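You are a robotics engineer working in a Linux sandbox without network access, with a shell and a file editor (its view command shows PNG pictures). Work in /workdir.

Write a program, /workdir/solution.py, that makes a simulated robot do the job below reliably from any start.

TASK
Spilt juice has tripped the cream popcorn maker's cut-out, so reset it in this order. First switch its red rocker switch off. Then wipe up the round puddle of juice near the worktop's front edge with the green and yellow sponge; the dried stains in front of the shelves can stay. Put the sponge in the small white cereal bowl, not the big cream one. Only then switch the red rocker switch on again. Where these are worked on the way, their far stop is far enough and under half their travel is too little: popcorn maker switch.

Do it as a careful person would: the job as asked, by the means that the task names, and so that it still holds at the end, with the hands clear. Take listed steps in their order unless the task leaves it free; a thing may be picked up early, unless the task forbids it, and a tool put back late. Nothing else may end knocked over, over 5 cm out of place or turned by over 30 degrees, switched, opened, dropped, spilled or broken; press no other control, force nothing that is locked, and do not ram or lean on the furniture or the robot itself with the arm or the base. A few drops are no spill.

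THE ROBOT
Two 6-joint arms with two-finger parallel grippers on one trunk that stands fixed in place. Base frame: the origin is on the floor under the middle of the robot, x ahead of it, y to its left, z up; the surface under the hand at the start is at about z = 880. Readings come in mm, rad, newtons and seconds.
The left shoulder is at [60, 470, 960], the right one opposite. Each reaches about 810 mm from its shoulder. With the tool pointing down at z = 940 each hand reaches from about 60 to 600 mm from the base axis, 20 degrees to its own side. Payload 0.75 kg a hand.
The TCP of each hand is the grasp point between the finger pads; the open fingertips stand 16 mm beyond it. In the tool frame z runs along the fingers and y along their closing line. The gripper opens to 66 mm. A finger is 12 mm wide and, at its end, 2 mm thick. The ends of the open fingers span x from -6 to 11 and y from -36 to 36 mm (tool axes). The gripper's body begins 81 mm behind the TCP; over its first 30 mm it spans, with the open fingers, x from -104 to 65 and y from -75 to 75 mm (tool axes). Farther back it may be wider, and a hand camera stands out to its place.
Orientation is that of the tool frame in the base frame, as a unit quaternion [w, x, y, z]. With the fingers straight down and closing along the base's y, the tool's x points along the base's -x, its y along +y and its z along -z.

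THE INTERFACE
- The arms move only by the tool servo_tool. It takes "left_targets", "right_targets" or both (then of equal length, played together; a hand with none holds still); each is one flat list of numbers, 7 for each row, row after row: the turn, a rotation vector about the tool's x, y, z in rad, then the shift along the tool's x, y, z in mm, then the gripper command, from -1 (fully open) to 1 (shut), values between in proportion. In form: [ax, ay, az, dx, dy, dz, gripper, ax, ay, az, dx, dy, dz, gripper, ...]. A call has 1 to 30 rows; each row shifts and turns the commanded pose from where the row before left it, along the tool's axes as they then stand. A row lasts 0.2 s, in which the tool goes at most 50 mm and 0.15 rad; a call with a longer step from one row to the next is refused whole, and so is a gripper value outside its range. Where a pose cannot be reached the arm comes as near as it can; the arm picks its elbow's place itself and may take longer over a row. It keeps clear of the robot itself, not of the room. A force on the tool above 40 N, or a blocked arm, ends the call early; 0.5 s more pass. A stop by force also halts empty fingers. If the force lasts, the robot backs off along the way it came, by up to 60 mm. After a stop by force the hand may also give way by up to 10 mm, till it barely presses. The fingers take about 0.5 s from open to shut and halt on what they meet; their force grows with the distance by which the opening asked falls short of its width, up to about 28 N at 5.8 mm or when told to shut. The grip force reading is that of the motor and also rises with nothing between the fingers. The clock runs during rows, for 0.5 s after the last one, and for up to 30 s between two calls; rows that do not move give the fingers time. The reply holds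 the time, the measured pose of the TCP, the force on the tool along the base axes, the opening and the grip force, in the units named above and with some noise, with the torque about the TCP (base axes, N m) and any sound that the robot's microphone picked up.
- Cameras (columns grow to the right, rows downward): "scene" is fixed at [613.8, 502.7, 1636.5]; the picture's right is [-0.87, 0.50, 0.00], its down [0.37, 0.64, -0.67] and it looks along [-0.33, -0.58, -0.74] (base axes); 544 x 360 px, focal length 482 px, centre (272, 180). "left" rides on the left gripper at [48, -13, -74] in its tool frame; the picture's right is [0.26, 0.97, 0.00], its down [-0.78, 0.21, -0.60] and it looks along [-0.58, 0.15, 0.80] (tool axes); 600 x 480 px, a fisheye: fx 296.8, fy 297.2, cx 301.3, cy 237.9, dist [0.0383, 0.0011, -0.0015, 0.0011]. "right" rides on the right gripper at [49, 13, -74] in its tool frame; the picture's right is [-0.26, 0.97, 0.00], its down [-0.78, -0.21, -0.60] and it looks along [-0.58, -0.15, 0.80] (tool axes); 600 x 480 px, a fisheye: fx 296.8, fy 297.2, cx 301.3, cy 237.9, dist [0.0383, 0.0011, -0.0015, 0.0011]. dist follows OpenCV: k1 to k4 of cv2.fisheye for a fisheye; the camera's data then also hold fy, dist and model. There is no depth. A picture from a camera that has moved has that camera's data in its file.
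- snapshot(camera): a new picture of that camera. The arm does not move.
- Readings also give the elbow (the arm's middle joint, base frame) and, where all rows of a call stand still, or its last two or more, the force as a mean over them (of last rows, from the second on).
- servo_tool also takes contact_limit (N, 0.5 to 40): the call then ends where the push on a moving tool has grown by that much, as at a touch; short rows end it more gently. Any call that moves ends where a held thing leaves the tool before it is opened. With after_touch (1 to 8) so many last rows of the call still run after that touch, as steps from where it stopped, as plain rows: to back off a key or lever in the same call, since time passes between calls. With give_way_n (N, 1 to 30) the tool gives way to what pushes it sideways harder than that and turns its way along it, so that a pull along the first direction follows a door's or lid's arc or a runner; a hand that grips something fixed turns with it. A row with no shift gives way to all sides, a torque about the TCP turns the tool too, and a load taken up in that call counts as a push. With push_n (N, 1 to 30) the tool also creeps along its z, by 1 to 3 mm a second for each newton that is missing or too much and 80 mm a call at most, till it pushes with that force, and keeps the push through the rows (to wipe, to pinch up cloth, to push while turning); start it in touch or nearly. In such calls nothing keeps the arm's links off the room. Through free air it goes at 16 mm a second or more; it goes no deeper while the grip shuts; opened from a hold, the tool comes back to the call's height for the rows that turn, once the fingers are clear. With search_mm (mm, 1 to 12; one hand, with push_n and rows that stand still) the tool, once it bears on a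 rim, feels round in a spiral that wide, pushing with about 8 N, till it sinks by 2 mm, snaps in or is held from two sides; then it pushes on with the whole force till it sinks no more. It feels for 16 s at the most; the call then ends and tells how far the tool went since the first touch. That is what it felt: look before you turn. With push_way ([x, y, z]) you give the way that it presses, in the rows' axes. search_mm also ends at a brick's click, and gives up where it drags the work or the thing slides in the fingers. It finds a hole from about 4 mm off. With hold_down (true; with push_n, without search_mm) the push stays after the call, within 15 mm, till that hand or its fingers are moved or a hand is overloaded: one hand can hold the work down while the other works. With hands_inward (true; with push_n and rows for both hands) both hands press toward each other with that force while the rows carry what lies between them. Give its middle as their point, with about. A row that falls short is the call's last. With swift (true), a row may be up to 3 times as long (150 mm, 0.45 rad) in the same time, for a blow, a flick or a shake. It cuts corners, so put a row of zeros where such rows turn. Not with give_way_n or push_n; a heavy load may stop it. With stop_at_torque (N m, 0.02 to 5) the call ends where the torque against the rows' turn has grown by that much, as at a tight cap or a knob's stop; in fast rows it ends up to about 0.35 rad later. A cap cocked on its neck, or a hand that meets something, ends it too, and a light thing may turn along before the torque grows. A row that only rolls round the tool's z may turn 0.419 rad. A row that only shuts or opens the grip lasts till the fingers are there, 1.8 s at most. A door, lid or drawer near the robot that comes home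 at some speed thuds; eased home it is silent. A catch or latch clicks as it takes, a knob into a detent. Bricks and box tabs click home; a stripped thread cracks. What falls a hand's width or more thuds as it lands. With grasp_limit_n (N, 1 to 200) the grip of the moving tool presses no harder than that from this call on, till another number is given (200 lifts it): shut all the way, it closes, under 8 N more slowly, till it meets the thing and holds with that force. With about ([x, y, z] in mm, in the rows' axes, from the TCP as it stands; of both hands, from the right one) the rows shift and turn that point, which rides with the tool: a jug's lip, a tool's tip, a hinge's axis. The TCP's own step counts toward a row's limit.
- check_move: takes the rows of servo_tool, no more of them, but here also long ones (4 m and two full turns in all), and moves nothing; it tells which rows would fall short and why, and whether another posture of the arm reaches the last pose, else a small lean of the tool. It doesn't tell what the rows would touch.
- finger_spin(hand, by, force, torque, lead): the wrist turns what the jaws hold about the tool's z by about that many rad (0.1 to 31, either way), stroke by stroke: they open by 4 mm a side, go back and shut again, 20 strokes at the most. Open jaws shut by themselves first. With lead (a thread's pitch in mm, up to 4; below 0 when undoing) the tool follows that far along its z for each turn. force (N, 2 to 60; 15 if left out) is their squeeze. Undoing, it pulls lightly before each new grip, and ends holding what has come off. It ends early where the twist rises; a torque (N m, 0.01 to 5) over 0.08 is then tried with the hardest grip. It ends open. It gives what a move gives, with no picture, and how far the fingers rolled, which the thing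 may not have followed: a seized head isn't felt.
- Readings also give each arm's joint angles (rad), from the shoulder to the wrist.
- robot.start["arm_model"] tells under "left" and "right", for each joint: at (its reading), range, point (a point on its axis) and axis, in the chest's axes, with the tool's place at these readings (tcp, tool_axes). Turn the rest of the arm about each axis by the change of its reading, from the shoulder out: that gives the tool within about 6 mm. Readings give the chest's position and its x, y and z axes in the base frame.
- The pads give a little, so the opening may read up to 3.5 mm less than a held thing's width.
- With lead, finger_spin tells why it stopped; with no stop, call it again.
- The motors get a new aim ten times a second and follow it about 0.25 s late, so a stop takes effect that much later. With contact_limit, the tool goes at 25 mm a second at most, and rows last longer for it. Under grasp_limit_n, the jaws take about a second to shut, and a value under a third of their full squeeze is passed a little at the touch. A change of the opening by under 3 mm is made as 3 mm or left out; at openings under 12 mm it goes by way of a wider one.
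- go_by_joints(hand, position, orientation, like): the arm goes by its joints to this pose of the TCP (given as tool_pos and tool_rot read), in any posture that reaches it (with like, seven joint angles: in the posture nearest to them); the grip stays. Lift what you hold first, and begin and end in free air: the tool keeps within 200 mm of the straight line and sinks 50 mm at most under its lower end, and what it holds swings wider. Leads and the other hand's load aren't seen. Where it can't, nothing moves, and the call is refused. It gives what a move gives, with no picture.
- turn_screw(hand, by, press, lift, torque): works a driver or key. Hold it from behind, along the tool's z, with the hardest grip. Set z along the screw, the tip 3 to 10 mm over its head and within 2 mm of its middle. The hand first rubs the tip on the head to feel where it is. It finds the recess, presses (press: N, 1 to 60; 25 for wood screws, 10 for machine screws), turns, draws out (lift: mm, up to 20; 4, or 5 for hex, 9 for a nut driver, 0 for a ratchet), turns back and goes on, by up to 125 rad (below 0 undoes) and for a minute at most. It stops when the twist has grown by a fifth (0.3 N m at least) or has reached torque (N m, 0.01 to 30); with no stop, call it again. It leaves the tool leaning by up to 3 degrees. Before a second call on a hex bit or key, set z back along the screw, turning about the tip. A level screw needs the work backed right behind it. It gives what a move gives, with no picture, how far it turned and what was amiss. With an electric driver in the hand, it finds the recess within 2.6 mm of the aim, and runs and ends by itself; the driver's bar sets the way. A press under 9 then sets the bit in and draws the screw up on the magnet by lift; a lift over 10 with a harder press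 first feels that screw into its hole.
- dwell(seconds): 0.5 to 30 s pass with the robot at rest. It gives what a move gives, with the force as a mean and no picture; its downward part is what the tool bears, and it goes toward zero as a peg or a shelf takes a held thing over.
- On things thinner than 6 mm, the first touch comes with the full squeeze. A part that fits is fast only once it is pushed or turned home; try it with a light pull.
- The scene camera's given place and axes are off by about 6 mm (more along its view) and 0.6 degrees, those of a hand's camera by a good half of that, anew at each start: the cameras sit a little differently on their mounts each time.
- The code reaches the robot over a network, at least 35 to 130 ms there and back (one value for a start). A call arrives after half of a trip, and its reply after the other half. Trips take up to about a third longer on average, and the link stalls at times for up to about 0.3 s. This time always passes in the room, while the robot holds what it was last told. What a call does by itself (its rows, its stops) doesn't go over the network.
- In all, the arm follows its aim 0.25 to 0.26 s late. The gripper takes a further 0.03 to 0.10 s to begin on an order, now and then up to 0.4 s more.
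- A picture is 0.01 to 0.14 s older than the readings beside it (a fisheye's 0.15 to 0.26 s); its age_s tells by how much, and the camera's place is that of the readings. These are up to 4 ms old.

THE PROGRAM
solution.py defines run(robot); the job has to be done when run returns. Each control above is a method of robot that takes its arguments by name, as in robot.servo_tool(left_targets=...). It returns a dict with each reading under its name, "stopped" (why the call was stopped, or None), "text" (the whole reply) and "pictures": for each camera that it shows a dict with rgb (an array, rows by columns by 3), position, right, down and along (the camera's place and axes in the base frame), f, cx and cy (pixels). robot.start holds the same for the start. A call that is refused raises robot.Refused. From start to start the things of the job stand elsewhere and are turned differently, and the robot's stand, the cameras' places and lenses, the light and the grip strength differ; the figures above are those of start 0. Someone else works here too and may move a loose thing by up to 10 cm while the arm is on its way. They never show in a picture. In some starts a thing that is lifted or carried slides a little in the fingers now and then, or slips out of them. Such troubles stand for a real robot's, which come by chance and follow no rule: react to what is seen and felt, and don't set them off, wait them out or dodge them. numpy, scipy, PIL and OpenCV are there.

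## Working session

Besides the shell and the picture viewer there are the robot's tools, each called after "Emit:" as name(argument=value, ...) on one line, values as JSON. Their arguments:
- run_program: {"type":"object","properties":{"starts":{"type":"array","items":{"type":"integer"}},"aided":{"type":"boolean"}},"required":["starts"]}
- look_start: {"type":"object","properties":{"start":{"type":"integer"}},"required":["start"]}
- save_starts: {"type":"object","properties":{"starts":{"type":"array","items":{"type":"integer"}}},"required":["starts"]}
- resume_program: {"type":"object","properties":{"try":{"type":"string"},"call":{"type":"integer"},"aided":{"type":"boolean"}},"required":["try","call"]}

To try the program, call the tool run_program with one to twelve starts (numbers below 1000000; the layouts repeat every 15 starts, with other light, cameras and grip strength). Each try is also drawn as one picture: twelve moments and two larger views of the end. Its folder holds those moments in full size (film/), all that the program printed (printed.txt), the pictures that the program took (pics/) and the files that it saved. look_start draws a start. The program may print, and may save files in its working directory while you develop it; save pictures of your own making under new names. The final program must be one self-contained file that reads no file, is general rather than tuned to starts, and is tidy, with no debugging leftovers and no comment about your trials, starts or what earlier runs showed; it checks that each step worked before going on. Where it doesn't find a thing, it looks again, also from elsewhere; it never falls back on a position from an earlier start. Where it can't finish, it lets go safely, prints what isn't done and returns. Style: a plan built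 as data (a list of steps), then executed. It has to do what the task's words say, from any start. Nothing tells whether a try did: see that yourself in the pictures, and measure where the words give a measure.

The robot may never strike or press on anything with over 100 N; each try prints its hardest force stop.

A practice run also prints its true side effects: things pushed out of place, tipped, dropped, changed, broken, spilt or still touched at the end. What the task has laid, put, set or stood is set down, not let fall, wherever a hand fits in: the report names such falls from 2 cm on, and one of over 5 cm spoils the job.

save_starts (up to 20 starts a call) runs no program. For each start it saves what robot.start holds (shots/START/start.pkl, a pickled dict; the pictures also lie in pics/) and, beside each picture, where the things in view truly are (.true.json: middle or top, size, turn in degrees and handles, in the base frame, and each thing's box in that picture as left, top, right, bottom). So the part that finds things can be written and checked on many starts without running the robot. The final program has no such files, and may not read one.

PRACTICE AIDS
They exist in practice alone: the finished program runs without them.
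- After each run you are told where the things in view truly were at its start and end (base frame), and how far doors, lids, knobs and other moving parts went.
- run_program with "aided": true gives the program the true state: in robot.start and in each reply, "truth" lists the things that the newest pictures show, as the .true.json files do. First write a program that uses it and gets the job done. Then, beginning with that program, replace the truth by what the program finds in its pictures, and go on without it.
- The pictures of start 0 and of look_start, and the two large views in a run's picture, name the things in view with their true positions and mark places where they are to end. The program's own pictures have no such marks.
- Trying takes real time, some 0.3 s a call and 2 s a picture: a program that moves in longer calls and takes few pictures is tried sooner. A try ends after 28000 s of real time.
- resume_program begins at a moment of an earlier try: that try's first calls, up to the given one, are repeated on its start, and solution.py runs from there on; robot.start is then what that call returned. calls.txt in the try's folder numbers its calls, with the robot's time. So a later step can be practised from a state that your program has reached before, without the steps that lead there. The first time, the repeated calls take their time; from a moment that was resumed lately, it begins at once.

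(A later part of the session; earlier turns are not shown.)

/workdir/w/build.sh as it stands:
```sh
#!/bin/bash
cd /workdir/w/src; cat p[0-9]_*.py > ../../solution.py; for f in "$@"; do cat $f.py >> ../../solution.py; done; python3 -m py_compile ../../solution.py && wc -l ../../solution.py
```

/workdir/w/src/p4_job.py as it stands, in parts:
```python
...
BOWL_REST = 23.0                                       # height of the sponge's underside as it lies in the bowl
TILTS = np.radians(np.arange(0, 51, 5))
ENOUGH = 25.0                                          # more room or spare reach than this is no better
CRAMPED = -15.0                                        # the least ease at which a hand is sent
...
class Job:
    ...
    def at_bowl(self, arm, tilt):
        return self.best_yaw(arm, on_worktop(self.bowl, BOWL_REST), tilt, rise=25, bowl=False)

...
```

```bash
cd /workdir/w; sed -n 260,520p src/p4_job.py; cat src/p5_plan.py
```

```text
    def sight_sponge(self, arm, again=False):
        """Looks at the sponge under the hand; tells how far it lies from where it was taken to be."""
        found = follow_sponge(arm.look(), self.sponge) if again else find_sponge(arm.look(), self.sponge["top"])
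        if found is None:
            raise Setback("the sponge is no longer under the hand")
        moved = distances(found["top"], self.sponge["top"])
        self.sponge, arm.lean = found, found["lean"]
        return moved

    def along_sponge(self, yaw):
        """The heading along the sponge that is nearest to `yaw`."""
        return yaw + wrapped(2 * (self.sponge["yaw"] - yaw)) / 2

    def flank(self, grasp):
        """The middle of the top edge that the first finger passes, and the ways along it, out from it and up."""
        ways = turn(self.along_sponge(grasp.yaw) * UP) * [1, grasp.side, 1]
        return self.sponge["top"] + SPONGE[1] / 2 * ways[:, 1], ways

    def flank_pose(self, arm, grasp, out, up):
        """The pose, as read, that has the first fingertip so far out from that edge and above it."""
        edge, ways = self.flank(grasp)
        axes = turn(-grasp.side * ROLL * ways[:, 0]) @ attitude(self.along_sponge(grasp.yaw), grasp.tilt)
        return edge + ways @ [-3, out, up] - axes @ grasp.fingertip, arm.lean @ axes

    def sight_fingertip(self, arm, grasp):
        """Looks how far the first fingertip is along that edge, out from it and above it."""
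        if self.sight_sponge(arm, again=True) > 20:
            raise Setback("the sponge was moved")
        edge, ways = self.flank(grasp)
        return (arm.tcp + arm.lean.T @ arm.axes @ grasp.fingertip - edge) @ ways

    def hover_over_sponge(self, arm, tilt):
        """Brings the open fingers just over the sponge, the first one well clear of its flank; returns the grasp."""
        for _ in range(4):
            ease, yaw = self.at_sponge(arm, tilt)
            if ease < 2 * CRAMPED:
                raise Setback("the hand has no room at the sponge")
            tcp, axes = holding_pose(on_worktop(self.sponge["top"], 85) - 25 * heading(yaw), yaw, tilt)
            arm.settle(tcp, arm.lean @ axes, within=10)
            if self.sight_sponge(arm) < 30:
                break
        side = np.sign(wrapped(yaw - arm.bearing(self.sponge["top"]))) or 1
        grasp = Grasp(yaw, tilt, side, np.array([TIP_NEAR, side * OPENING / 2, TIP_END]))
        arm.move(*self.flank_pose(arm, grasp, 6, 35), pace=12)
        self.sight_fingertip(arm, grasp)
        for _ in range(6):
            arm.run_up(*self.flank_pose(arm, grasp, 6, 7), -UP)
            along, out, up = self.sight_fingertip(arm, grasp)
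            twist = Rotation.from_matrix(arm.axes.T @ self.flank_pose(arm, grasp, 0, 0)[1]).magnitude()
            if abs(along + 3) < 7 and 3.5 < out < 10 and up > -3 and twist < 0.05:
                return grasp
        raise Setback("the fingers won't line up with the sponge")

    def sink(self, arm, grasp, place, depth):
        """Lowers the first fingertip from `place` to this depth; returns its new place."""
        for _ in range(5):
            if place[2] < 2 - depth:
                return place
            arm.nudge(-(depth + place[2]) * UP)
            place = self.sight_fingertip(arm, grasp)
        raise Setback("a finger has caught on the sponge")

    def straddle(self, arm, grasp):
        """The open fingers barely span the sponge: the first goes down beside it and pushes it, then the other swings down."""
        lean, (along, out, _) = arm.lean, self.flank(grasp)[1].T
        try:
            place = self.sink(arm, grasp, self.sight_fingertip(arm, grasp), PUSH_DEPTH)
            before = self.sponge["top"]
            for _ in range(4):
                arm.nudge(-(3 + place[1]) * out)
                place = self.sight_fingertip(arm, grasp)
                if (before - self.sponge["top"]) @ out > 1.5 and place[1] < 4:
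                    break
            arm.nudge(-(GRIP_DEPTH + place[2]) * UP, 0.8 * ROLL * grasp.side * along, grasp.fingertip)
            self.sink(arm, grasp, self.sight_fingertip(arm, grasp), GRIP_DEPTH)
            if Rotation.from_matrix(arm.lean.T @ lean).magnitude() > np.radians(4):
                raise Setback("a finger has tipped the sponge")
        finally:
            arm.lean = lean

    def pick_up(self, arm, tilt):
        arm.open_to(OPENING)
        grasp = self.hover_over_sponge(arm, tilt)
        try:
            self.straddle(arm, grasp)
            arm.open_to(SQUEEZED)
            if arm.squeeze < 1.7 * LEAST_SQUEEZE:
                raise Setback("the fingers did not close on the sponge")
        except Setback:
            self.let_go(arm, WORKTOP)
            raise
        tcp, axes = holding_pose(on_worktop(self.sponge["top"]), self.along_sponge(grasp.yaw), tilt)
        arm.hold = Hold(self.along_sponge(grasp.yaw), tilt, arm.tcp[2] - tcp[2])
        arm.move(arm.tcp + 25 * UP, pace=10)

    # ---- carrying it and putting it down

    def bring(self, arm, bottom, within=5.0, pace=10.0):
        """Moves the held sponge's underside straight to `bottom`."""
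        tcp, axes = holding_pose(bottom + arm.hold.sag * UP, arm.hold.yaw, arm.hold.tilt)
        arm.settle(tcp, arm.lean @ axes, within, pace)

    def carry(self, arm, place, yaw):
        """Takes the held sponge over `place`: low down, unless the bowl is there or on the way."""
        self.track_bowl()
        start = arm.tcp + TIP_END * arm.axes[:, 2]
        way = [[*(start + share * (place - start))[:2], 0, SPONGE[0] / 2 + 25] for share in np.linspace(0, 1, 15)]
        height = 25 if clearance(way, self.bowl_post()) > 0 else BOWL_HEIGHT + 30
        if start[2] - HOLD_HEIGHT < WORKTOP + height - 10:
            self.bring(arm, on_worktop(start, height), within=10, pace=15)
        arm.hold = arm.hold._replace(yaw=yaw)
        self.bring(arm, on_worktop(place, height), within=8, pace=20)

    def set_down(self, arm, bottom):
        self.bring(arm, bottom + (LAST_GAP + 12) * UP)
        self.bring(arm, bottom + LAST_GAP * UP, within=4, pace=6)
        self.let_go(arm, bottom[2])

    def let_go(self, arm, level):
        """Opens and lifts the hand. A sponge that clings to one finger is pinned on `level` by the other and drawn off."""
        arm.hold = None
        top = np.r_[arm.tcp[:2], level + SPONGE[2] + TIP_END]
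        for _ in range(4):
            arm.open_to(OPENING)
            sizes = []
            for height in (20, 40):
                arm.move(top + height * UP, pace=8)
                sizes.append((sponge_colour(arm.look()) > 0.5).mean())
            if sizes[1] < max(0.88 * sizes[0], 0.06):
                return
            arm.open_to(SQUEEZED)
            arm.move(top - 16 * UP, pace=8)
        raise Setback("the sponge clings to the fingers")

    def lay_down(self, arm, taking=lambda bottom, yaw: ENOUGH):
        """Lays the held sponge on a free, dry spot, well back from the front edge and easy for `taking`."""
        def merit(option):
            if self.juice is not None and distances(option[0], self.juice) < 95:
                return -np.inf
            eases = self.ease(arm, *option, arm.hold.tilt), taking(*option)
            return min(eases) + 0.2 * sum(eases) + 5 * min(eases[0], 0)

        self.track_bowl()
        spots = [on_worktop([self.puddle["middle"][0] + x, y]) for x in range(-50, 101, 25) for y in range(-150, 151, 30)]
        bottom, yaw = max(itertools.product(spots, -arm.sign * np.radians([0, 30, 60, 75, 90, 120])), key=merit)
        self.carry(arm, bottom, yaw)
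        self.set_down(arm, bottom)
        arm.park()

    def pass_over(self, giver, use):
        """Lays the held sponge where it can be taken in a way that suits its use."""
        best = sorted(((use(*way)[0], *way) for way in self.ways), key=lambda option: -option[0])[:4]
        self.lay_down(giver, lambda bottom, yaw: max(
            min(self.best_yaw(arm, bottom, tilt, [yaw, yaw + np.pi], rise=60)[0], ease) for ease, arm, tilt in best))

    def fetch_sponge(self, use):
        """Gets the sponge into a hand that is well placed for `use`, and if it can be for the bowl too; returns that arm."""
        def merit(way):
            taking, using = self.at_sponge(*way)[0], use(*way)[0]
            if min(taking, using) < CRAMPED:
                return min(taking, 10) + 20 * way[1] - 100
            return min(taking, using) + ENOUGH * (min(taking, using, self.at_bowl(*way)[0]) > 0)

        for _ in range(3):
            arm = self.holder()
            if arm and use(arm, arm.hold.tilt)[0] > min(0, max(use(*way)[0] for way in self.ways) + CRAMPED):
                return arm
            if arm:
                self.pass_over(arm, use)
            self.locate_sponge()
            arm, tilt = max(self.ways, key=merit)
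            self.pick_up(arm, tilt)
            if use(arm, tilt)[0] > CRAMPED:
                return arm
        raise Setback("no hand can take the sponge there")

    # ---- wiping

    def wipe(self):
        arm = self.fetch_sponge(self.at_juice)
        self.carry(arm, self.juice, self.at_juice(arm, arm.hold.tilt)[1])
        self.bring(arm, on_worktop(self.juice), within=8, pace=8)
        angles = np.arange(0, 6 * np.pi + 0.01, np.pi / 6)
        radii = WIPE_RADIUS * np.minimum(np.minimum(angles, angles[::-1]) / (np.pi / 2), 1)
        path = np.array([radius * heading(angle) for radius, angle in zip(radii, angles)])
        arm.rub(np.diff(path, axis=0), min(1 + self.wipes, 4))
        self.wipes += 1
        pressed = arm.tcp[2] - holding_pose(self.juice, arm.hold.yaw, arm.hold.tilt)[0][2]
        arm.hold = arm.hold._replace(sag=min(arm.hold.sag, pressed + SPRING))
        self.bring(arm, on_worktop(self.juice, 25), within=8, pace=12)

    def worktop_is_dry(self):
        """Moves the sponge aside and has the other hand look where the puddle was; what is left becomes the next aim."""
        arm, middle = self.holder(), self.puddle["middle"]
        self.carry(arm, middle + [-20, arm.sign * 150, 0], arm.hold.yaw)
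        for view in itertools.chain(self.close_views(middle), self.glances([])):
            juice, points = juice_map(view)
            near = distances(points, middle) < self.puddle["radius"] + 25
            wet = cv2.morphologyEx((near & (juice > 0.5)).astype(np.uint8), cv2.MORPH_OPEN, np.ones((2, 2))) > 0
            if wet.sum() * CELL ** 2 > DROP * self.wipes:
                self.juice = points[wet].mean(axis=0)
                return False
            if np.isnan(juice[near]).mean() < 0.1:
                self.juice = None
                return True
        return False

    # ---- the bowl

    def sight_bowl(self, arm):
        """Looks for the bowl under the hand, else from farther back; tells how far it is from where it was taken to be."""
        before, rim = self.bowl, find_bowl_near(arm.look(), self.bowl)
        if rim is None:
            self.carry(arm, before - 150 * heading(arm.bearing(before)), arm.hold.yaw)
            self.locate_bowl()
            return np.inf
        self.bowl = rim
        return distances(rim, before)

    def put_in_bowl(self):
        if not self.holder():
            self.locate_bowl()
            if self.sponge_is_in_bowl():
                return
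        for _ in range(6):
            arm = self.fetch_sponge(self.at_bowl)
            self.carry(arm, self.bowl, self.at_bowl(arm, arm.hold.tilt)[1])
            if self.sight_bowl(arm) < 12:
                return self.set_down(arm, on_worktop(self.bowl, BOWL_REST))
        raise Setback("the hand won't line up with the bowl")

    def sponge_is_in_bowl(self):
        for view in self.close_views(self.bowl):
            rim = find_bowl_near(view, self.bowl)
            if rim is not None:
                self.bowl = rim
                colour, points = top_down(view, unhidden(view, sponge_colour(view)), WORKTOP + BOWL_HEIGHT)
                inside, about = ((colour[distances(points, rim) < r] > 0.5).sum() * CELL ** 2 for r in (BOWL_RADIUS, 110))
                return inside > max(0.7 * about, 0.35 * SPONGE[0] * SPONGE[1])
        raise Setback("the bowl is no longer where it was")

    # ---- starting afresh, and ending

    def clear_hands(self):
        """Lays the sponge down, if it is held, and parks both hands open."""
        if self.holder():
            self.lay_down(self.holder())
        for arm in self.arms:
            arm.open_to(OPENING)
            arm.park()


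# --------------------------------------------------------------------------- the plan

Step = namedtuple("Step", "name act check arguments tries")

PLAN = [
    Step("find the switch, the puddle, the sponge and the bowl", Job.look_round, Job.all_found, (), 3),
    Step("switch the popcorn maker off", Job.work_switch, Job.switch_is, (False,), 5),
    Step("wipe up the puddle", Job.wipe, Job.worktop_is_dry, (), 8),
    Step("put the sponge in the cereal bowl", Job.put_in_bowl, Job.sponge_is_in_bowl, (), 8),
    Step("switch the popcorn maker on", Job.work_switch, Job.switch_is, (True,), 5),
]


def carry_out(job, step):
    """Does one step till its check holds; tells whether it did."""
    troubled = False
    for _ in range(step.tries):
        try:
            if troubled:
                job.clear_hands()
            step.act(job, *step.arguments)
            if step.check(job, *step.arguments):
                return True
            print(f"{step.name}: not done yet")
            troubled = False
        except (Setback, job.robot.Refused) as trouble:
            print(f"{step.name}: {trouble}")
            troubled = True
    return False


def run(robot):
    job = Job(robot)
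    for number, step in enumerate(PLAN):
        if not carry_out(job, step):
            print("Not done: " + "; ".join(left.name for left in PLAN[number:]))
            break
        print(f"{step.name}: done")
    for _ in range(3):
        try:
            return job.clear_hands()
        except (Setback, robot.Refused) as trouble:
            print(f"clear the hands: {trouble}")
```

```bash
cd /workdir/w; cat src/dev.py src/x_fault.py t9.py lg.sh vv.py
```

```text
# DEV ONLY
import pickle as _pk, functools as _ft
import builtins as _b
_LOG = open('log.txt', 'w', buffering=1)
def print(*a):
    _b.print(*a, file=_LOG)
    if not str(a[0]).startswith(' ') and not str(a[0]).endswith(': done') and not str(a[0]).startswith('REP'): _b.print('%.0fs' % _S['clock'], str(a[0])[:110])
np.set_printoptions(precision=1, suppress=True, linewidth=200)
_S = {'n': 0, 'truth': {}, 'clock': 0}
class _Rob:
    def __init__(s, r): s.r = r; s.start = r.start; s.Refused = r.Refused; s._t(r.start)
    def _t(s, x):
        for t in x.get('truth') or []: _S['truth'][t['name']] = t
        _S['clock'] = x.get('clock', _S['clock']); return x
    def snapshot(s, camera):
        x = s._t(s.r.snapshot(camera=camera)); _S['pic'] = x['pictures'][camera]; _S['n'] += 1
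        if camera == 'scene': _pk.dump(dict(cam=_S['pic'], side='scene', truth=dict(_S['truth'])), open('v%03d.pkl' % _S['n'], 'wb'))
        return x
    def dwell(s, **k): return s._t(s.r.dwell(**k))
    def servo_tool(s, **k):
        x = s._t(s.r.servo_tool(**k)); sd = 'left' if 'left_targets' in k else 'right'
        o = {a: b for a, b in k.items() if 'targets' not in a and a != 'push_way'}
        print('      mv %.0f' % x['clock'], sd[0], len(k[sd + '_targets']) // 7, np.array(x[sd + '_tool_pos']), 'F', np.array(x[sd + '_contact_force']), 'gap', x[sd + '_finger_gap'], x[sd + '_finger_force'], o or '', (x['stopped'] or '').split(';')[0].replace('stopped', 'STOP'), ('HEARD ' + str(x['heard'])) if x.get('heard') else '')
        return x
_look = Arm.look
def _look2(self):
    v = _look(self)
    _pk.dump(dict(cam=_S['pic'], side=self.side, p=self.tcp, R=self.axes, gap=self.gap, mount=self.mount_error, lean=self.lean, truth=dict(_S['truth']), hold=tuple(self.hold) if self.hold else None), open('v%03d.pkl' % _S['n'], 'wb'))
    return v
Arm.look = _look2
def _fmt(r):
    if isinstance(r, dict):
        return ' '.join('%s=%s' % (k, np.degrees(Rotation.from_matrix(v).as_rotvec())[:2] if k == 'lean' else round(float(np.degrees(v)), 1) if k in ('yaw', 'tilt') else v if isinstance(v, np.ndarray) else round(float(v), 2)) for k, v in r.items())
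    return str(r)
def _wrapf(name, tname):
    f = globals()[name]
    def g(view, *a, **k):
        r = f(view, *a, **k); t = _S['truth'].get(tname, {})
        print('   v%03d' % _S['n'], 'scene' if view.dist is None else 'hand', name, _fmt(r), '| true', t.get('pivot', t.get('centre', '')), t.get('now', t.get('top_z', '')))
        return r
    globals()[name] = g
for _n, _t in (('find_switch', 'popcorn maker switch'), ('rough_switch', 'popcorn maker switch'), ('find_sponge', 'sponge'), ('follow_sponge', 'sponge'), ('spot_sponge', 'sponge'), ('find_bowl', 'cereal bowl'), ('find_bowl_near', 'cereal bowl'), ('find_puddle', ''), ('find_fingertips', '')): _wrapf(_n, _t)
def _wrapm(name):
    f = getattr(Job, name)
    def g(self, *a, **k):
        print(' >', name, '%.0fs' % _S['clock'], *[x.side if isinstance(x, Arm) else getattr(x, '__name__', None) or (round(float(np.degrees(x))) if isinstance(x, float) and abs(x) < 7 else tuple(round(float(y), 2) for y in x[:3]) if isinstance(x, tuple) else x) for x in a])
        return f(self, *a, **k)
    setattr(Job, name, g)
for _n in ('pick_up', 'carry', 'set_down', 'pass_over', 'lay_down', 'drag_free', 'clear_hands', 'let_go', 'straddle', 'wipe', 'worktop_is_dry', 'put_in_bowl', 'sponge_is_in_bowl', 'work_switch'): _wrapm(_n)
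_sf = Job.sight_fingertip
def _sf2(self, arm, grasp):
    r = _sf(self, arm, grasp); print('   tip', r); return r
Job.sight_fingertip = _sf2
_lg = Job.let_go
def _lg2(self, arm, level):
    if arm.hold:
        arm.look(); t = _S['truth'].get('sponge', {}); print('   RELEASE level', level, 'tcp', arm.tcp, 'sag %.1f' % arm.hold.sag, t.get('centre'), t.get('top_z'))
    _lg(self, arm, level); t = _S['truth'].get('sponge', {}); print('   RELEASED', t.get('centre'), t.get('top_z'))
Job.let_go = _lg2
_run = run
def run(robot):
    import traceback
    try: _run(_Rob(robot))
    except Exception:
        _b.print(traceback.format_exc(), file=_LOG); _b.print('CRASH', traceback.format_exc().splitlines()[-1][:150])

# EXPERIMENT faults
_F = {'slips': 0, 'sponge': 0, 'bowl': 0}
def _shift(job, place, r):
    for _ in range(50):
        q = place + _F['rng'].uniform(60, 100) * heading(_F['rng'].uniform(0, 6.3))
        if clearance([[q[0], q[1], 0, r]], job.fixtures()) > 10 and q[0] > job.switch['pivot'][0] - 380 + r: return q
    return place
_ls = Job.locate_sponge
def _ls2(self):
    _ls(self); _F['sponge'] += 1
    if _F['sponge'] == 2:
        q = _shift(self, self.sponge['top'], 50); print('REP sponge belief off by', q - self.sponge['top']); self.sponge['top'] = q; self.sponge['yaw'] += _F['rng'].uniform(-0.5, 0.5)
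Job.locate_sponge = _ls2
_ca = Job.carry
def _ca2(self, arm, place, yaw):
    if place is not self.bowl: return _ca(self, arm, place, yaw)
    rng = _F['rng']; _F['bowl'] += 1
    if _F['bowl'] == 1:
        q = _shift(self, self.bowl, 75); print('REP bowl belief off by', q - self.bowl)
        old = self.bowl; self.bowl = q; self.track_bowl = lambda: None
        _ca(self, arm, q, yaw); del self.track_bowl
        return
    if _F['slips'] < 4:
        _F['slips'] += 1
        d = rng.uniform(45, 135) if _F['slips'] < 4 else rng.uniform(0, 45)
        start = arm.tcp + TIP_END * arm.axes[:, 2]
        self.bring(arm, on_worktop(start, 98), within=10, pace=15)
        arm.hold = arm.hold._replace(yaw=yaw)
        self.bring(arm, on_worktop(place - d * heading(arm.bearing(place) + rng.uniform(-1, 1)), 98), within=8, pace=20)
        for g in (-1, 1 - 2 * SQUEEZED / OPENING): self.robot.servo_tool(**{arm.side + '_targets': [0, 0, 0, 0, 0, 0, g] * 5})
        self.scene(); arm.look(); t = _S['truth']['sponge']; b = _S['truth']['cereal bowl']
        print('REP slip %.0fs v%03d at %.0f' % (_S['clock'], _S['n'], d), 'from bowl %.0f' % distances(np.array(t['centre']), np.array(b['centre'])), t['centre'], t['top_z'], 'bowl', b['centre'])
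    _ca(self, arm, place, yaw)
Job.carry = _ca2
_run0 = _run
def _run(robot):
    _F['rng'] = np.random.default_rng(int(abs(robot.start['right_tool_pos'][1]) * 10) + int(robot.start['pictures']['scene']['rgb'].sum() % 1000))
    del PLAN[4], PLAN[1]
    _run0(robot)
import sys,types
src=''.join(open(f'/workdir/w/src/{f}.py').read() for f in ('p1_view','p2_find','p3_arm','p4_job'))
exec(src)
np.set_printoptions(precision=0,suppress=True)
LAY={0:((575,-110),(431,-191),23,(465,167)),1:((625,-110),(430,-160),177,(381,197)),2:((576,-10),(273,-66),100,(538,230)),4:((625,-110),(324,-216),98,(544,149)),5:((576,-160),(412,-287),111,(467,109)),6:((626,-160),(504,-210),159,(382,69)),7:((626,-60),(351,-141),25,(596,129)),8:((626,-60),(381,-172),38,(635,167)),9:((626,-110),(408,-222),126,(597,91)),10:((576,-110),(350,-223),117,(455,138)),11:((576,-60),(384,-108),12,(346,246)),12:((576,-110),(297,-146),98,(548,160)),14:((576,-160),(274,-213),100,(468,124))}
st={f'{s}_{k}':v for s in ('left','right') for k,v in dict(tool_pos=[0,0,0],tool_rot=[0,0,1,0],finger_gap=66,finger_force=0).items()}
import time
for k,(sw,sp,yaw,bw) in LAY.items():
    j=Job(types.SimpleNamespace(start=st)); j.switch={'pivot':np.array([*sw,931.]),'yaw':0}; j.bowl=np.array([*bw,948.]); j.puddle={'middle':np.array([sw[0]-205,sw[1]+75,880.])}; j.juice=j.puddle['middle']
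    j.sponge={'top':np.array([*sp,912.]),'yaw':np.radians(yaw)}; out=[]; t0=time.process_time()
    j.track_bowl=j.locate_sponge=lambda:None
    def pick(arm,tilt): e,y=j.at_sponge(arm,tilt); arm.hold=Hold(y,tilt,0); out.append('pick %s t%.0f e%.0f'%(arm.side[0],np.degrees(tilt),e))
    def carry(arm,p,y): out.append('lay %s y%.0f e%.0f'%(p[:2],np.degrees(y),j.ease(arm,p,y,arm.hold.tilt))); j.sponge={'top':p+32*UP,'yaw':y}
    def sd(arm,b): arm.hold=None
    j.pick_up,j.carry,j.set_down=pick,carry,sd
    for a in j.arms: a.park=lambda:None
    a=j.fetch_sponge(j.at_juice); out.append('wipe e%.0f'%j.at_juice(a,a.hold.tilt)[0]); j.juice=None
    a=j.fetch_sponge(j.at_bowl); out.append('bowl e%.0f'%j.at_bowl(a,a.hold.tilt)[0])
    print(k,'; '.join(out),'cpu %.1f'%(time.process_time()-t0))
#!/bin/bash
# lg.sh RUN FROM TO : log between robot times
awk -v a=$2 -v b=$3 '$1=="mv"{t=$2} t>=a && t<=b' /workdir/runs/$1/log.txt | sed -E 's/ +/ /g; s/\[ /[/g; s/\{.grasp_limit_n.: [0-9.]+\}/G/; s/\.0,/,/g; s/\.0\]/]/g; s/ (hand|scene) find_/ \1 /' | cut -c1-${4:-135}
# vv.py run cols scale n n n ...
import sys, pickle, numpy as np
from mont import mont
r=sys.argv[1]; ns=sys.argv[4:]
mont([np.ascontiguousarray(pickle.load(open(f'/workdir/runs/{r}/v{int(n):03d}.pkl','rb'))['cam']['rgb'][...,::-1]) for n in ns],'/tmp/a.png',int(sys.argv[2]),float(sys.argv[3]),ns)
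```

```bash
cd /workdir/w; python3 - <<'E'
import re
p='src/p4_job.py'; s=open(p).read()
s=s.replace("""            return min(taking, using) + ENOUGH * (min(taking, using, self.at_bowl(*way)[0]) > 0)
""","""            one_hand = way[1] < STEEP and min(taking, using, self.at_bowl(*way)[0]) > 0
            return min(taking, using) + ENOUGH * one_hand
""")
s=s.replace("""TILTS = np.radians(np.arange(0, 51, 5))
""","""TILTS, STEEP = np.radians(np.arange(0, 51, 5)), np.radians(36)
""")
open(p,'w').write(s)
p='src/x_fault.py'; s=open(p).read()
s=s.replace("_F['sponge'] == 2","_F['sponge'] == 1")
open(p,'w').write(s)
E
python3 t9.py; ./build.sh dev
```

```text
0 pick r t10 e23; wipe e23; lay [320.  30.] y75 e23; pick l t0 e22; bowl e25 cpu 0.4
1 pick r t15 e20; wipe e22; lay [370.   0.] y90 e20; pick l t15 e20; bowl e22 cpu 0.4
2 pick l t15 e22; wipe e22; bowl e22 cpu 0.0
4 pick r t15 e18; wipe e22; lay [370.   0.] y90 e20; pick l t15 e20; bowl e22 cpu 0.4
5 pick r t0 e16; wipe e25; lay [321. -30.] y90 e24; pick l t15 e21; bowl e22 cpu 0.4
6 pick r t35 e14; wipe e14; bowl e18 cpu 0.0
7 pick r t25 e19; wipe e20; lay [371. -60.] y90 e18; pick l t30 e18; bowl e19 cpu 0.4
8 pick r t25 e20; wipe e20; lay [371. -60.] y90 e18; pick l t35 e17; bowl e18 cpu 0.4
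9 pick r t15 e12; wipe e22; lay [371. -60.] y90 e20; pick l t35 e17; bowl e18 cpu 0.4
10 pick r t5 e17; wipe e20; lay [321.   0.] y90 e23; pick l t5 e23; bowl e24 cpu 0.4
11 pick r t20 e19; wipe e21; lay [321.  60.] y75 e21; pick l t0 e22; bowl e25 cpu 0.4
12 pick l t35 e17; wipe e18; bowl e18 cpu 0.0
14 pick r t0 e22; wipe e25; lay [321. -30.] y90 e24; pick l t15 e21; bowl e22 cpu 0.4
1308 ../../solution.py
```

```bash
cd /workdir; ls runs | tail -5; tail -5 solution.py; grep -n "STEEP" solution.py
```

```text
024_start25
024_start26
024_start27
024_start29
024_start32
def run(robot):
    import traceback
    try: _run(_Rob(robot))
    except Exception:
        _b.print(traceback.format_exc(), file=_LOG); _b.print('CRASH', traceback.format_exc().splitlines()[-1][:150])
699:TILTS, STEEP = np.radians(np.arange(0, 51, 5)), np.radians(36)
1107:            one_hand = way[1] < STEEP and min(taking, using, self.at_bowl(*way)[0]) > 0
```

Emit:
run_program(starts=[63,64,65,66,67,68,69,70,71,72], aided=false)

```text
start 63: the program ran to its end; ended at 248 s after 166 calls; force stops 0; side effects: none; picture: runs/025_start63/film.png
truly, at the start (base frame, mm): popcorn maker switch middle [572.0, -110.0, 932.0], turned to 12.0 degrees (shut -12.0, open 12.0); sponge middle [429.0, -172.0, 896.0]; cereal bowl middle [452.0, 140.0, 914.0], turned 17.0 degrees; dispenser knob middle [418.0, -406.0, 1031.0], turned to -0.0 degrees (shut 0.0, open 360.0); dispenser lid middle [470.0, -420.0, 1259.0], turned -105.0 degrees; cereal dispenser middle [480.0, -423.0, 1060.0], turned -105.0 degrees; popcorn maker hood middle [650.0, -69.0, 1117.0], turned 180.0 degrees; jar lid middle [550.0, 320.0, 972.0], turned -80.0 degrees; popping corn jar middle [550.0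, 320.0, 927.0], turned -80.0 degrees; popcorn maker middle [648.0, -110.0, 971.0], turned 180.0 degrees
truly, at the end (base frame, mm): popcorn maker switch middle [574.0, -109.0, 932.0], turned to 12.0 degrees (shut -12.0, open 12.0); sponge middle [451.0, 142.0, 921.0]; cereal bowl middle [452.0, 140.0, 914.0], turned 17.0 degrees; dispenser knob middle [418.0, -406.0, 1031.0], turned to -0.0 degrees (shut 0.0, open 360.0); dispenser lid middle [470.0, -420.0, 1259.0], turned -105.0 degrees; cereal dispenser middle [480.0, -423.0, 1060.0], turned -105.0 degrees; jar lid middle [550.0, 320.0, 972.0], turned -80.0 degrees; popping corn jar middle [550.0, 320.0, 927.0], turned -80.0 degrees; popcorn maker hood middle [653.0, -69.0, 1117.0], turned 179.0 degrees; popcorn maker middle [651.0, -110.0, 971.0], turned 179.0 degrees
truly, parts that move: popcorn maker switch turns from -12 (shut) to 12 (open) degrees: 12 at the start, -12 to 12 on the way, 12 at the end; dispenser knob turns from 0 (shut) to 360 (open) degrees: -0 at the start, -0 to -0 on the way, -0 at the end; dial turns from 0 (shut) to 355 (open) degrees: 0 at the start, 0 to 0 on the way, 0 at the end

start 64: the program ran to its end; ended at 244 s after 170 calls; force stops 0; side effects: none; picture: runs/025_start64/film.png
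truly, at the start (base frame, mm): popcorn maker switch middle [622.0, -110.0, 932.0], turned to 12.0 degrees (shut -12.0, open 12.0); sponge middle [324.0, -216.0, 896.0]; cereal bowl middle [544.0, 149.0, 914.0], turned -164.0 degrees; dispenser knob middle [468.0, -406.0, 1031.0], turned to -0.0 degrees (shut 0.0, open 360.0); cereal dispenser middle [530.0, -423.0, 1060.0], turned -105.0 degrees; popcorn maker hood middle [700.0, -69.0, 1117.0], turned -180.0 degrees; jar lid middle [600.0, 320.0, 972.0], turned -80.0 degrees
truly, at the end (base frame, mm): popcorn maker switch middle [623.0, -110.0, 932.0], turned to 12.0 degrees (shut -12.0, open 12.0); sponge middle [546.0, 151.0, 921.0]; cereal bowl middle [544.0, 149.0, 914.0], turned -164.0 degrees; dispenser knob middle [468.0, -406.0, 1031.0], turned to -0.0 degrees (shut 0.0, open 360.0); dispenser lid middle [520.0, -420.0, 1259.0], turned -105.0 degrees; cereal dispenser middle [530.0, -423.0, 1060.0], turned -105.0 degrees; jar lid middle [600.0, 320.0, 972.0], turned -80.0 degrees; popping corn jar middle [600.0, 320.0, 927.0], turned -80.0 degrees; popcorn maker hood middle [701.0, -69.0, 1117.0], turned -180.0 degrees
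truly, parts that move: popcorn maker switch turns from -12 (shut) to 12 (open) degrees: 12 at the start, -12 to 12 on the way, 12 at the end; dispenser knob turns from 0 (shut) to 360 (open) degrees: -0 at the start, -0 to -0 on the way, -0 at the end; right pantry counter cupboard door turns from 0 (shut) to 94 (open) degrees: 0 at the start, 0 to 0 on the way, 0 at the end; top right pantry counter drawer slides from 0 (shut) to 705 (open) mm: 0 at the start, 0 to 0 on the way, 0 at the end; dial turns from 0 (shut) to 355 (open) degrees: 0 at the start, 0 to 0 on the way, 0 at the end

start 65: the program ran to its end; ended at 249 s after 177 calls; force stops 0; side effects: none; picture: runs/025_start65/film.png
truly, at the start (base frame, mm): popcorn maker switch middle [572.0, -160.0, 932.0], turned to 12.0 degrees (shut -12.0, open 12.0); sponge middle [412.0, -287.0, 896.0]; cereal bowl middle [467.0, 109.0, 914.0], turned -21.0 degrees; dispenser knob middle [418.0, -456.0, 1031.0], turned to -0.0 degrees (shut 0.0, open 360.0); dispenser lid middle [470.0, -470.0, 1259.0], turned -105.0 degrees; popcorn maker hood middle [650.0, -119.0, 1117.0], turned -180.0 degrees; jar lid middle [550.0, 270.0, 972.0], turned -80.0 degrees; cereal dispenser middle [480.0, -473.0, 1060.0], turned -105.0 degrees; popping corn jar middle [550.0, 270.0, 927.0], turned -80.0 degrees; popcorn maker middle [648.0, -160.0, 971.0], turned -180.0 degrees
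truly, at the end (base frame, mm): popcorn maker switch middle [573.0, -161.0, 932.0], turned to 12.0 degrees (shut -12.0, open 12.0); sponge middle [469.0, 111.0, 921.0]; cereal bowl middle [467.0, 109.0, 914.0], turned -21.0 degrees; dispenser knob middle [418.0, -456.0, 1031.0], turned to -0.0 degrees (shut 0.0, open 360.0); jar lid middle [550.0, 270.0, 972.0], turned -80.0 degrees; dispenser lid middle [470.0, -470.0, 1259.0], turned -105.0 degrees; popping corn jar middle [550.0, 270.0, 927.0], turned -80.0 degrees; cereal dispenser middle [480.0, -473.0, 1060.0], turned -105.0 degrees; popcorn maker hood middle [651.0, -120.0, 1117.0], turned -179.0 degrees; popcorn maker middle [650.0, -160.0, 971.0], turned -179.0 degrees
truly, parts that move: popcorn maker switch turns from -12 (shut) to 12 (open) degrees: 12 at the start, -12 to 12 on the way, 12 at the end; dispenser knob turns from 0 (shut) to 360 (open) degrees: -0 at the start, -0 to -0 on the way, -0 at the end; dial turns from 0 (shut) to 355 (open) degrees: 0 at the start, 0 to 0 on the way, 0 at the end

start 66: the program ran to its end; ended at 310 s after 219 calls; force stops 0; side effects: none; picture: runs/025_start66/film.png
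truly, at the start (base frame, mm): popcorn maker switch middle [622.0, -160.0, 932.0], turned to 12.0 degrees (shut -12.0, open 12.0); sponge middle [504.0, -210.0, 896.0]; cereal bowl middle [382.0, 69.0, 914.0], turned 1.0 degrees; dispenser knob middle [468.0, -456.0, 1031.0], turned to -0.0 degrees (shut 0.0, open 360.0); cereal dispenser middle [530.0, -473.0, 1060.0], turned -105.0 degrees; jar lid middle [600.0, 270.0, 972.0], turned -80.0 degrees; popcorn maker hood middle [700.0, -119.0, 1117.0], turned -180.0 degrees; popping corn jar middle [600.0, 270.0, 927.0], turned -80.0 degrees; popcorn maker middle [698.0, -160.0, 971.0], turned -180.0 degrees
truly, at the end (base frame, mm): popcorn maker switch middle [626.0, -158.0, 932.0], turned to 12.0 degrees (shut -12.0, open 12.0); sponge middle [381.0, 66.0, 921.0]; cereal bowl middle [382.0, 69.0, 914.0], turned 1.0 degrees; dispenser knob middle [468.0, -456.0, 1031.0], turned to -0.0 degrees (shut 0.0, open 360.0); jar lid middle [600.0, 270.0, 972.0], turned -80.0 degrees; cereal dispenser middle [530.0, -473.0, 1060.0], turned -105.0 degrees; popping corn jar middle [600.0, 270.0, 927.0], turned -80.0 degrees; popcorn maker hood middle [705.0, -119.0, 1117.0], turned 179.0 degrees
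truly, parts that move: popcorn maker switch turns from -12 (shut) to 12 (open) degrees: 12 at the start, -12 to 12 on the way, 12 at the end; dispenser knob turns from 0 (shut) to 360 (open) degrees: -0 at the start, -0 to -0 on the way, -0 at the end; top right pantry counter drawer slides from 0 (shut) to 705 (open) mm: 0 at the start, 0 to 0 on the way, 0 at the end; dial turns from 0 (shut) to 355 (open) degrees: 0 at the start, 0 to 0 on the way, 0 at the end
177s put the sponge in the cereal bowl: the hand won't line up with the bowl

start 67: the program ran to its end; ended at 142 s after 99 calls; force stops 0; side effects: sponge was laid on the spill, not wiped over it; picture: runs/025_start67/film.png
truly, at the start (base frame, mm): popcorn maker switch middle [622.0, -60.0, 932.0], turned to 12.0 degrees (shut -12.0, open 12.0); sponge middle [351.0, -141.0, 896.0]; cereal bowl middle [596.0, 129.0, 914.0], turned -15.0 degrees; dispenser knob middle [468.0, -356.0, 1031.0], turned to -0.0 degrees (shut 0.0, open 360.0); cereal dispenser middle [530.0, -373.0, 1060.0], turned -105.0 degrees; popcorn maker hood middle [700.0, -19.0, 1117.0], turned 180.0 degrees; jar lid middle [600.0, 370.0, 972.0], turned -80.0 degrees
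truly, at the end (base frame, mm): popcorn maker switch middle [622.0, -60.0, 931.0], turned to -12.0 degrees (shut -12.0, open 12.0); sponge middle [351.0, -141.0, 896.0]; cereal bowl middle [596.0, 129.0, 914.0], turned -15.0 degrees; dispenser knob middle [468.0, -356.0, 1031.0], turned to -0.0 degrees (shut 0.0, open 360.0); dispenser lid middle [520.0, -370.0, 1259.0], turned -105.0 degrees; cereal dispenser middle [530.0, -373.0, 1060.0], turned -105.0 degrees; popping corn jar middle [600.0, 370.0, 927.0], turned -80.0 degrees
truly, parts that move: popcorn maker switch turns from -12 (shut) to 12 (open) degrees: 12 at the start, -12 to 12 on the way, -12 at the end; dispenser knob turns from 0 (shut) to 360 (open) degrees: -0 at the start, -0 to -0 on the way, -0 at the end; top right pantry counter drawer slides from 0 (shut) to 705 (open) mm: 0 at the start, 0 to 0 on the way, 0 at the end
65s wipe up the puddle: the sponge is no longer under the hand
75s wipe up the puddle: the sponge is no longer under the hand
86s wipe up the puddle: the sponge is no longer under the hand
96s wipe up the puddle: the sponge is no longer under the hand
106s wipe up the puddle: the sponge is no longer under the hand
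116s wipe up the puddle: the sponge is no longer under the hand
126s wipe up the puddle: the sponge is no longer under the hand
136s wipe up the puddle: the sponge is no longer under the hand
136s Not done: wipe up the puddle; put the sponge in the cereal bowl; switch the popcorn maker on

start 68: the program ran to its end; ended at 250 s after 173 calls; force stops 0; side effects: none; picture: runs/025_start68/film.png
truly, at the start (base frame, mm): popcorn maker switch middle [622.0, -60.0, 932.0], turned to 12.0 degrees (shut -12.0, open 12.0); sponge middle [381.0, -172.0, 896.0]; cereal bowl middle [635.0, 167.0, 914.0], turned -109.0 degrees; dispenser knob middle [468.0, -356.0, 1031.0], turned to -0.0 degrees (shut 0.0, open 360.0); cereal dispenser middle [530.0, -373.0, 1060.0], turned -105.0 degrees; popcorn maker hood middle [700.0, -19.0, 1117.0], turned 180.0 degrees; popcorn maker middle [698.0, -60.0, 971.0], turned 180.0 degrees; jar lid middle [600.0, 370.0, 972.0], turned -80.0 degrees
truly, at the end (base frame, mm): popcorn maker switch middle [624.0, -57.0, 932.0], turned to 12.0 degrees (shut -12.0, open 12.0); sponge middle [637.0, 165.0, 921.0]; cereal bowl middle [635.0, 167.0, 914.0], turned -109.0 degrees; dispenser knob middle [468.0, -356.0, 1031.0], turned to -0.0 degrees (shut 0.0, open 360.0); dispenser lid middle [520.0, -370.0, 1259.0], turned -105.0 degrees; cereal dispenser middle [530.0, -373.0, 1060.0], turned -105.0 degrees; jar lid middle [600.0, 370.0, 972.0], turned -80.0 degrees; popping corn jar middle [600.0, 370.0, 927.0], turned -80.0 degrees
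truly, parts that move: popcorn maker switch turns from -12 (shut) to 12 (open) degrees: 12 at the start, -12 to 12 on the way, 12 at the end; dispenser knob turns from 0 (shut) to 360 (open) degrees: -0 at the start, -0 to -0 on the way, -0 at the end; top right pantry counter drawer slides from 0 (shut) to 705 (open) mm: 0 at the start, 0 to 0 on the way, 0 at the end; dial turns from 0 (shut) to 355 (open) degrees: 0 at the start, 0 to 0 on the way, 0 at the end

start 69: the program ran to its end; ended at 1205 s after 871 calls; force stops 0; side effects: none; picture: runs/025_start69/film.png
truly, at the start (base frame, mm): popcorn maker switch middle [622.0, -110.0, 932.0], turned to 12.0 degrees (shut -12.0, open 12.0); sponge middle [408.0, -222.0, 896.0]; cereal bowl middle [597.0, 91.0, 914.0], turned 20.0 degrees; dispenser knob middle [468.0, -406.0, 1031.0], turned to -0.0 degrees (shut 0.0, open 360.0); dispenser lid middle [520.0, -420.0, 1259.0], turned -105.0 degrees; cereal dispenser middle [530.0, -423.0, 1060.0], turned -105.0 degrees; popcorn maker hood middle [700.0, -69.0, 1117.0], turned 180.0 degrees; jar lid middle [600.0, 320.0, 972.0], turned -80.0 degrees; popcorn maker middle [698.0, -110.0, 971.0], turned 180.0 degrees; popping corn jar middle [600.0, 320.0, 927.0], turned -80.0 degrees
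truly, at the end (base frame, mm): popcorn maker switch middle [622.0, -111.0, 931.0], turned to -12.0 degrees (shut -12.0, open 12.0); sponge middle [367.0, -61.0, 896.0]; cereal bowl middle [597.0, 91.0, 914.0], turned 20.0 degrees; dispenser knob middle [468.0, -406.0, 1031.0], turned to -0.0 degrees (shut 0.0, open 360.0); dispenser lid middle [520.0, -420.0, 1259.0], turned -105.0 degrees; cereal dispenser middle [530.0, -423.0, 1060.0], turned -105.0 degrees; jar lid middle [600.0, 320.0, 972.0], turned -80.0 degrees; popcorn maker hood middle [701.0, -70.0, 1117.0], turned -180.0 degrees
truly, parts that move: popcorn maker switch turns from -12 (shut) to 12 (open) degrees: 12 at the start, -12 to 12 on the way, -12 at the end; dispenser knob turns from 0 (shut) to 360 (open) degrees: -0 at the start, -0 to -0 on the way, -0 at the end; right pantry counter cupboard door turns from 0 (shut) to 94 (open) degrees: 0 at the start, 0 to 0 on the way, 0 at the end; top right pantry counter drawer slides from 0 (shut) to 705 (open) mm: 0 at the start, 0 to 0 on the way, 0 at the end; dial turns from 0 (shut) to 355 (open) degrees: 0 at the start, 0 to 0 on the way, 0 at the end
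226s put the sponge in the cereal bowl: the hand won't line up with the bowl
359s put the sponge in the cereal bowl: the hand won't line up with the bowl
489s put the sponge in the cereal bowl: the hand won't line up with the bowl
634s put the sponge in the cereal bowl: the hand won't line up with the bowl
768s put the sponge in the cereal bowl: the hand won't line up with the bowl
906s put the sponge in the cereal bowl: the hand won't line up with the bowl
1041s put the sponge in the cereal bowl: the hand won't line up with the bowl
1178s put the sponge in the cereal bowl: the hand won't line up with the bowl
1178s Not done: put the sponge in the cereal bowl; switch the popcorn maker on

start 70: the program ran to its end; ended at 312 s after 219 calls; force stops 0; side effects: none; picture: runs/025_start70/film.png
truly, at the start (base frame, mm): popcorn maker switch middle [572.0, -110.0, 932.0], turned to 12.0 degrees (shut -12.0, open 12.0); sponge middle [350.0, -223.0, 896.0]; cereal bowl middle [455.0, 138.0, 914.0], turned 35.0 degrees; jar lid middle [550.0, 320.0, 972.0], turned -80.0 degrees; dispenser knob middle [418.0, -406.0, 1031.0], turned to -0.0 degrees (shut 0.0, open 360.0); popping corn jar middle [550.0, 320.0, 927.0], turned -80.0 degrees; cereal dispenser middle [480.0, -423.0, 1060.0], turned -105.0 degrees
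truly, at the end (base frame, mm): popcorn maker switch middle [573.0, -112.0, 932.0], turned to 12.0 degrees (shut -12.0, open 12.0); sponge middle [445.0, 132.0, 924.0]; cereal bowl middle [455.0, 138.0, 914.0], turned 35.0 degrees; dispenser knob middle [418.0, -406.0, 1031.0], turned to -0.0 degrees (shut 0.0, open 360.0); cereal dispenser middle [480.0, -423.0, 1060.0], turned -105.0 degrees; jar lid middle [550.0, 320.0, 972.0], turned -80.0 degrees; popping corn jar middle [550.0, 320.0, 927.0], turned -80.0 degrees; popcorn maker hood middle [651.0, -70.0, 1117.0], turned -179.0 degrees; popcorn maker middle [650.0, -111.0, 971.0], turned -179.0 degrees
truly, parts that move: popcorn maker switch turns from -12 (shut) to 12 (open) degrees: 12 at the start, -12 to 12 on the way, 12 at the end; dispenser knob turns from 0 (shut) to 360 (open) degrees: -0 at the start, -0 to -0 on the way, -0 at the end; dial turns from 0 (shut) to 355 (open) degrees: 0 at the start, 0 to 0 on the way, 0 at the end
103s wipe up the puddle: a finger has tipped the sponge

start 71: the program ran to its end; ended at 236 s after 164 calls; force stops 0; side effects: none; picture: runs/025_start71/film.png
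truly, at the start (base frame, mm): popcorn maker switch middle [572.0, -60.0, 932.0], turned to 12.0 degrees (shut -12.0, open 12.0); sponge middle [384.0, -108.0, 896.0]; cereal bowl middle [346.0, 246.0, 914.0], turned 123.0 degrees; dispenser knob middle [418.0, -356.0, 1031.0], turned to -0.0 degrees (shut 0.0, open 360.0); dispenser lid middle [470.0, -370.0, 1259.0], turned -105.0 degrees; cereal dispenser middle [480.0, -373.0, 1060.0], turned -105.0 degrees; popcorn maker hood middle [650.0, -19.0, 1117.0], turned -180.0 degrees; jar lid middle [550.0, 370.0, 972.0], turned -80.0 degrees; popcorn maker middle [648.0, -60.0, 971.0], turned -180.0 degrees; popping corn jar middle [550.0, 370.0, 927.0], turned -80.0 degrees
truly, at the end (base frame, mm): popcorn maker switch middle [573.0, -60.0, 932.0], turned to 12.0 degrees (shut -12.0, open 12.0); sponge middle [348.0, 246.0, 921.0]; cereal bowl middle [346.0, 246.0, 914.0], turned 123.0 degrees; dispenser knob middle [418.0, -356.0, 1031.0], turned to -0.0 degrees (shut 0.0, open 360.0); dispenser lid middle [470.0, -370.0, 1259.0], turned -105.0 degrees; cereal dispenser middle [480.0, -373.0, 1060.0], turned -105.0 degrees; jar lid middle [550.0, 370.0, 972.0], turned -80.0 degrees; popping corn jar middle [550.0, 370.0, 927.0], turned -80.0 degrees; popcorn maker hood middle [651.0, -19.0, 1117.0], turned -180.0 degrees; popcorn maker middle [649.0, -60.0, 971.0], turned -180.0 degrees
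truly, parts that move: popcorn maker switch turns from -12 (shut) to 12 (open) degrees: 12 at the start, -12 to 12 on the way, 12 at the end; dispenser knob turns from 0 (shut) to 360 (open) degrees: -0 at the start, -0 to -0 on the way, -0 at the end; dial turns from 0 (shut) to 355 (open) degrees: 0 at the start, 0 to 0 on the way, 0 at the end

start 72: the program ran to its end; ended at 203 s after 134 calls; force stops 0; side effects: none; picture: runs/025_start72/film.png
truly, at the start (base frame, mm): popcorn maker switch middle [572.0, -110.0, 932.0], turned to 12.0 degrees (shut -12.0, open 12.0); sponge middle [297.0, -146.0, 896.0]; cereal bowl middle [548.0, 160.0, 914.0], turned -80.0 degrees; dispenser knob middle [418.0, -406.0, 1031.0], turned to -0.0 degrees (shut 0.0, open 360.0); cereal dispenser middle [480.0, -423.0, 1060.0], turned -105.0 degrees; popcorn maker hood middle [650.0, -69.0, 1117.0], turned 180.0 degrees; jar lid middle [550.0, 320.0, 972.0], turned -80.0 degrees; popcorn maker middle [648.0, -110.0, 971.0], turned 180.0 degrees; popping corn jar middle [550.0, 320.0, 927.0], turned -80.0 degrees
truly, at the end (base frame, mm): popcorn maker switch middle [574.0, -112.0, 932.0], turned to 12.0 degrees (shut -12.0, open 12.0); sponge middle [551.0, 158.0, 921.0]; cereal bowl middle [548.0, 160.0, 914.0], turned -80.0 degrees; dispenser knob middle [418.0, -406.0, 1031.0], turned to -0.0 degrees (shut 0.0, open 360.0); dispenser lid middle [470.0, -420.0, 1259.0], turned -105.0 degrees; jar lid middle [550.0, 320.0, 972.0], turned -80.0 degrees; cereal dispenser middle [480.0, -423.0, 1060.0], turned -105.0 degrees; popping corn jar middle [550.0, 320.0, 927.0], turned -80.0 degrees; popcorn maker hood middle [651.0, -70.0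, 1117.0], turned -179.0 degrees; popcorn maker middle [650.0, -111.0, 971.0], turned -179.0 degrees
truly, parts that move: popcorn maker switch turns from -12 (shut) to 12 (open) degrees: 12 at the start, -12 to 12 on the way, 12 at the end; dispenser knob turns from 0 (shut) to 360 (open) degrees: -0 at the start, -0 to -0 on the way, -0 at the end; dial turns from 0 (shut) to 355 (open) degrees: 0 at the start, 0 to 0 on the way, 0 at the end
```

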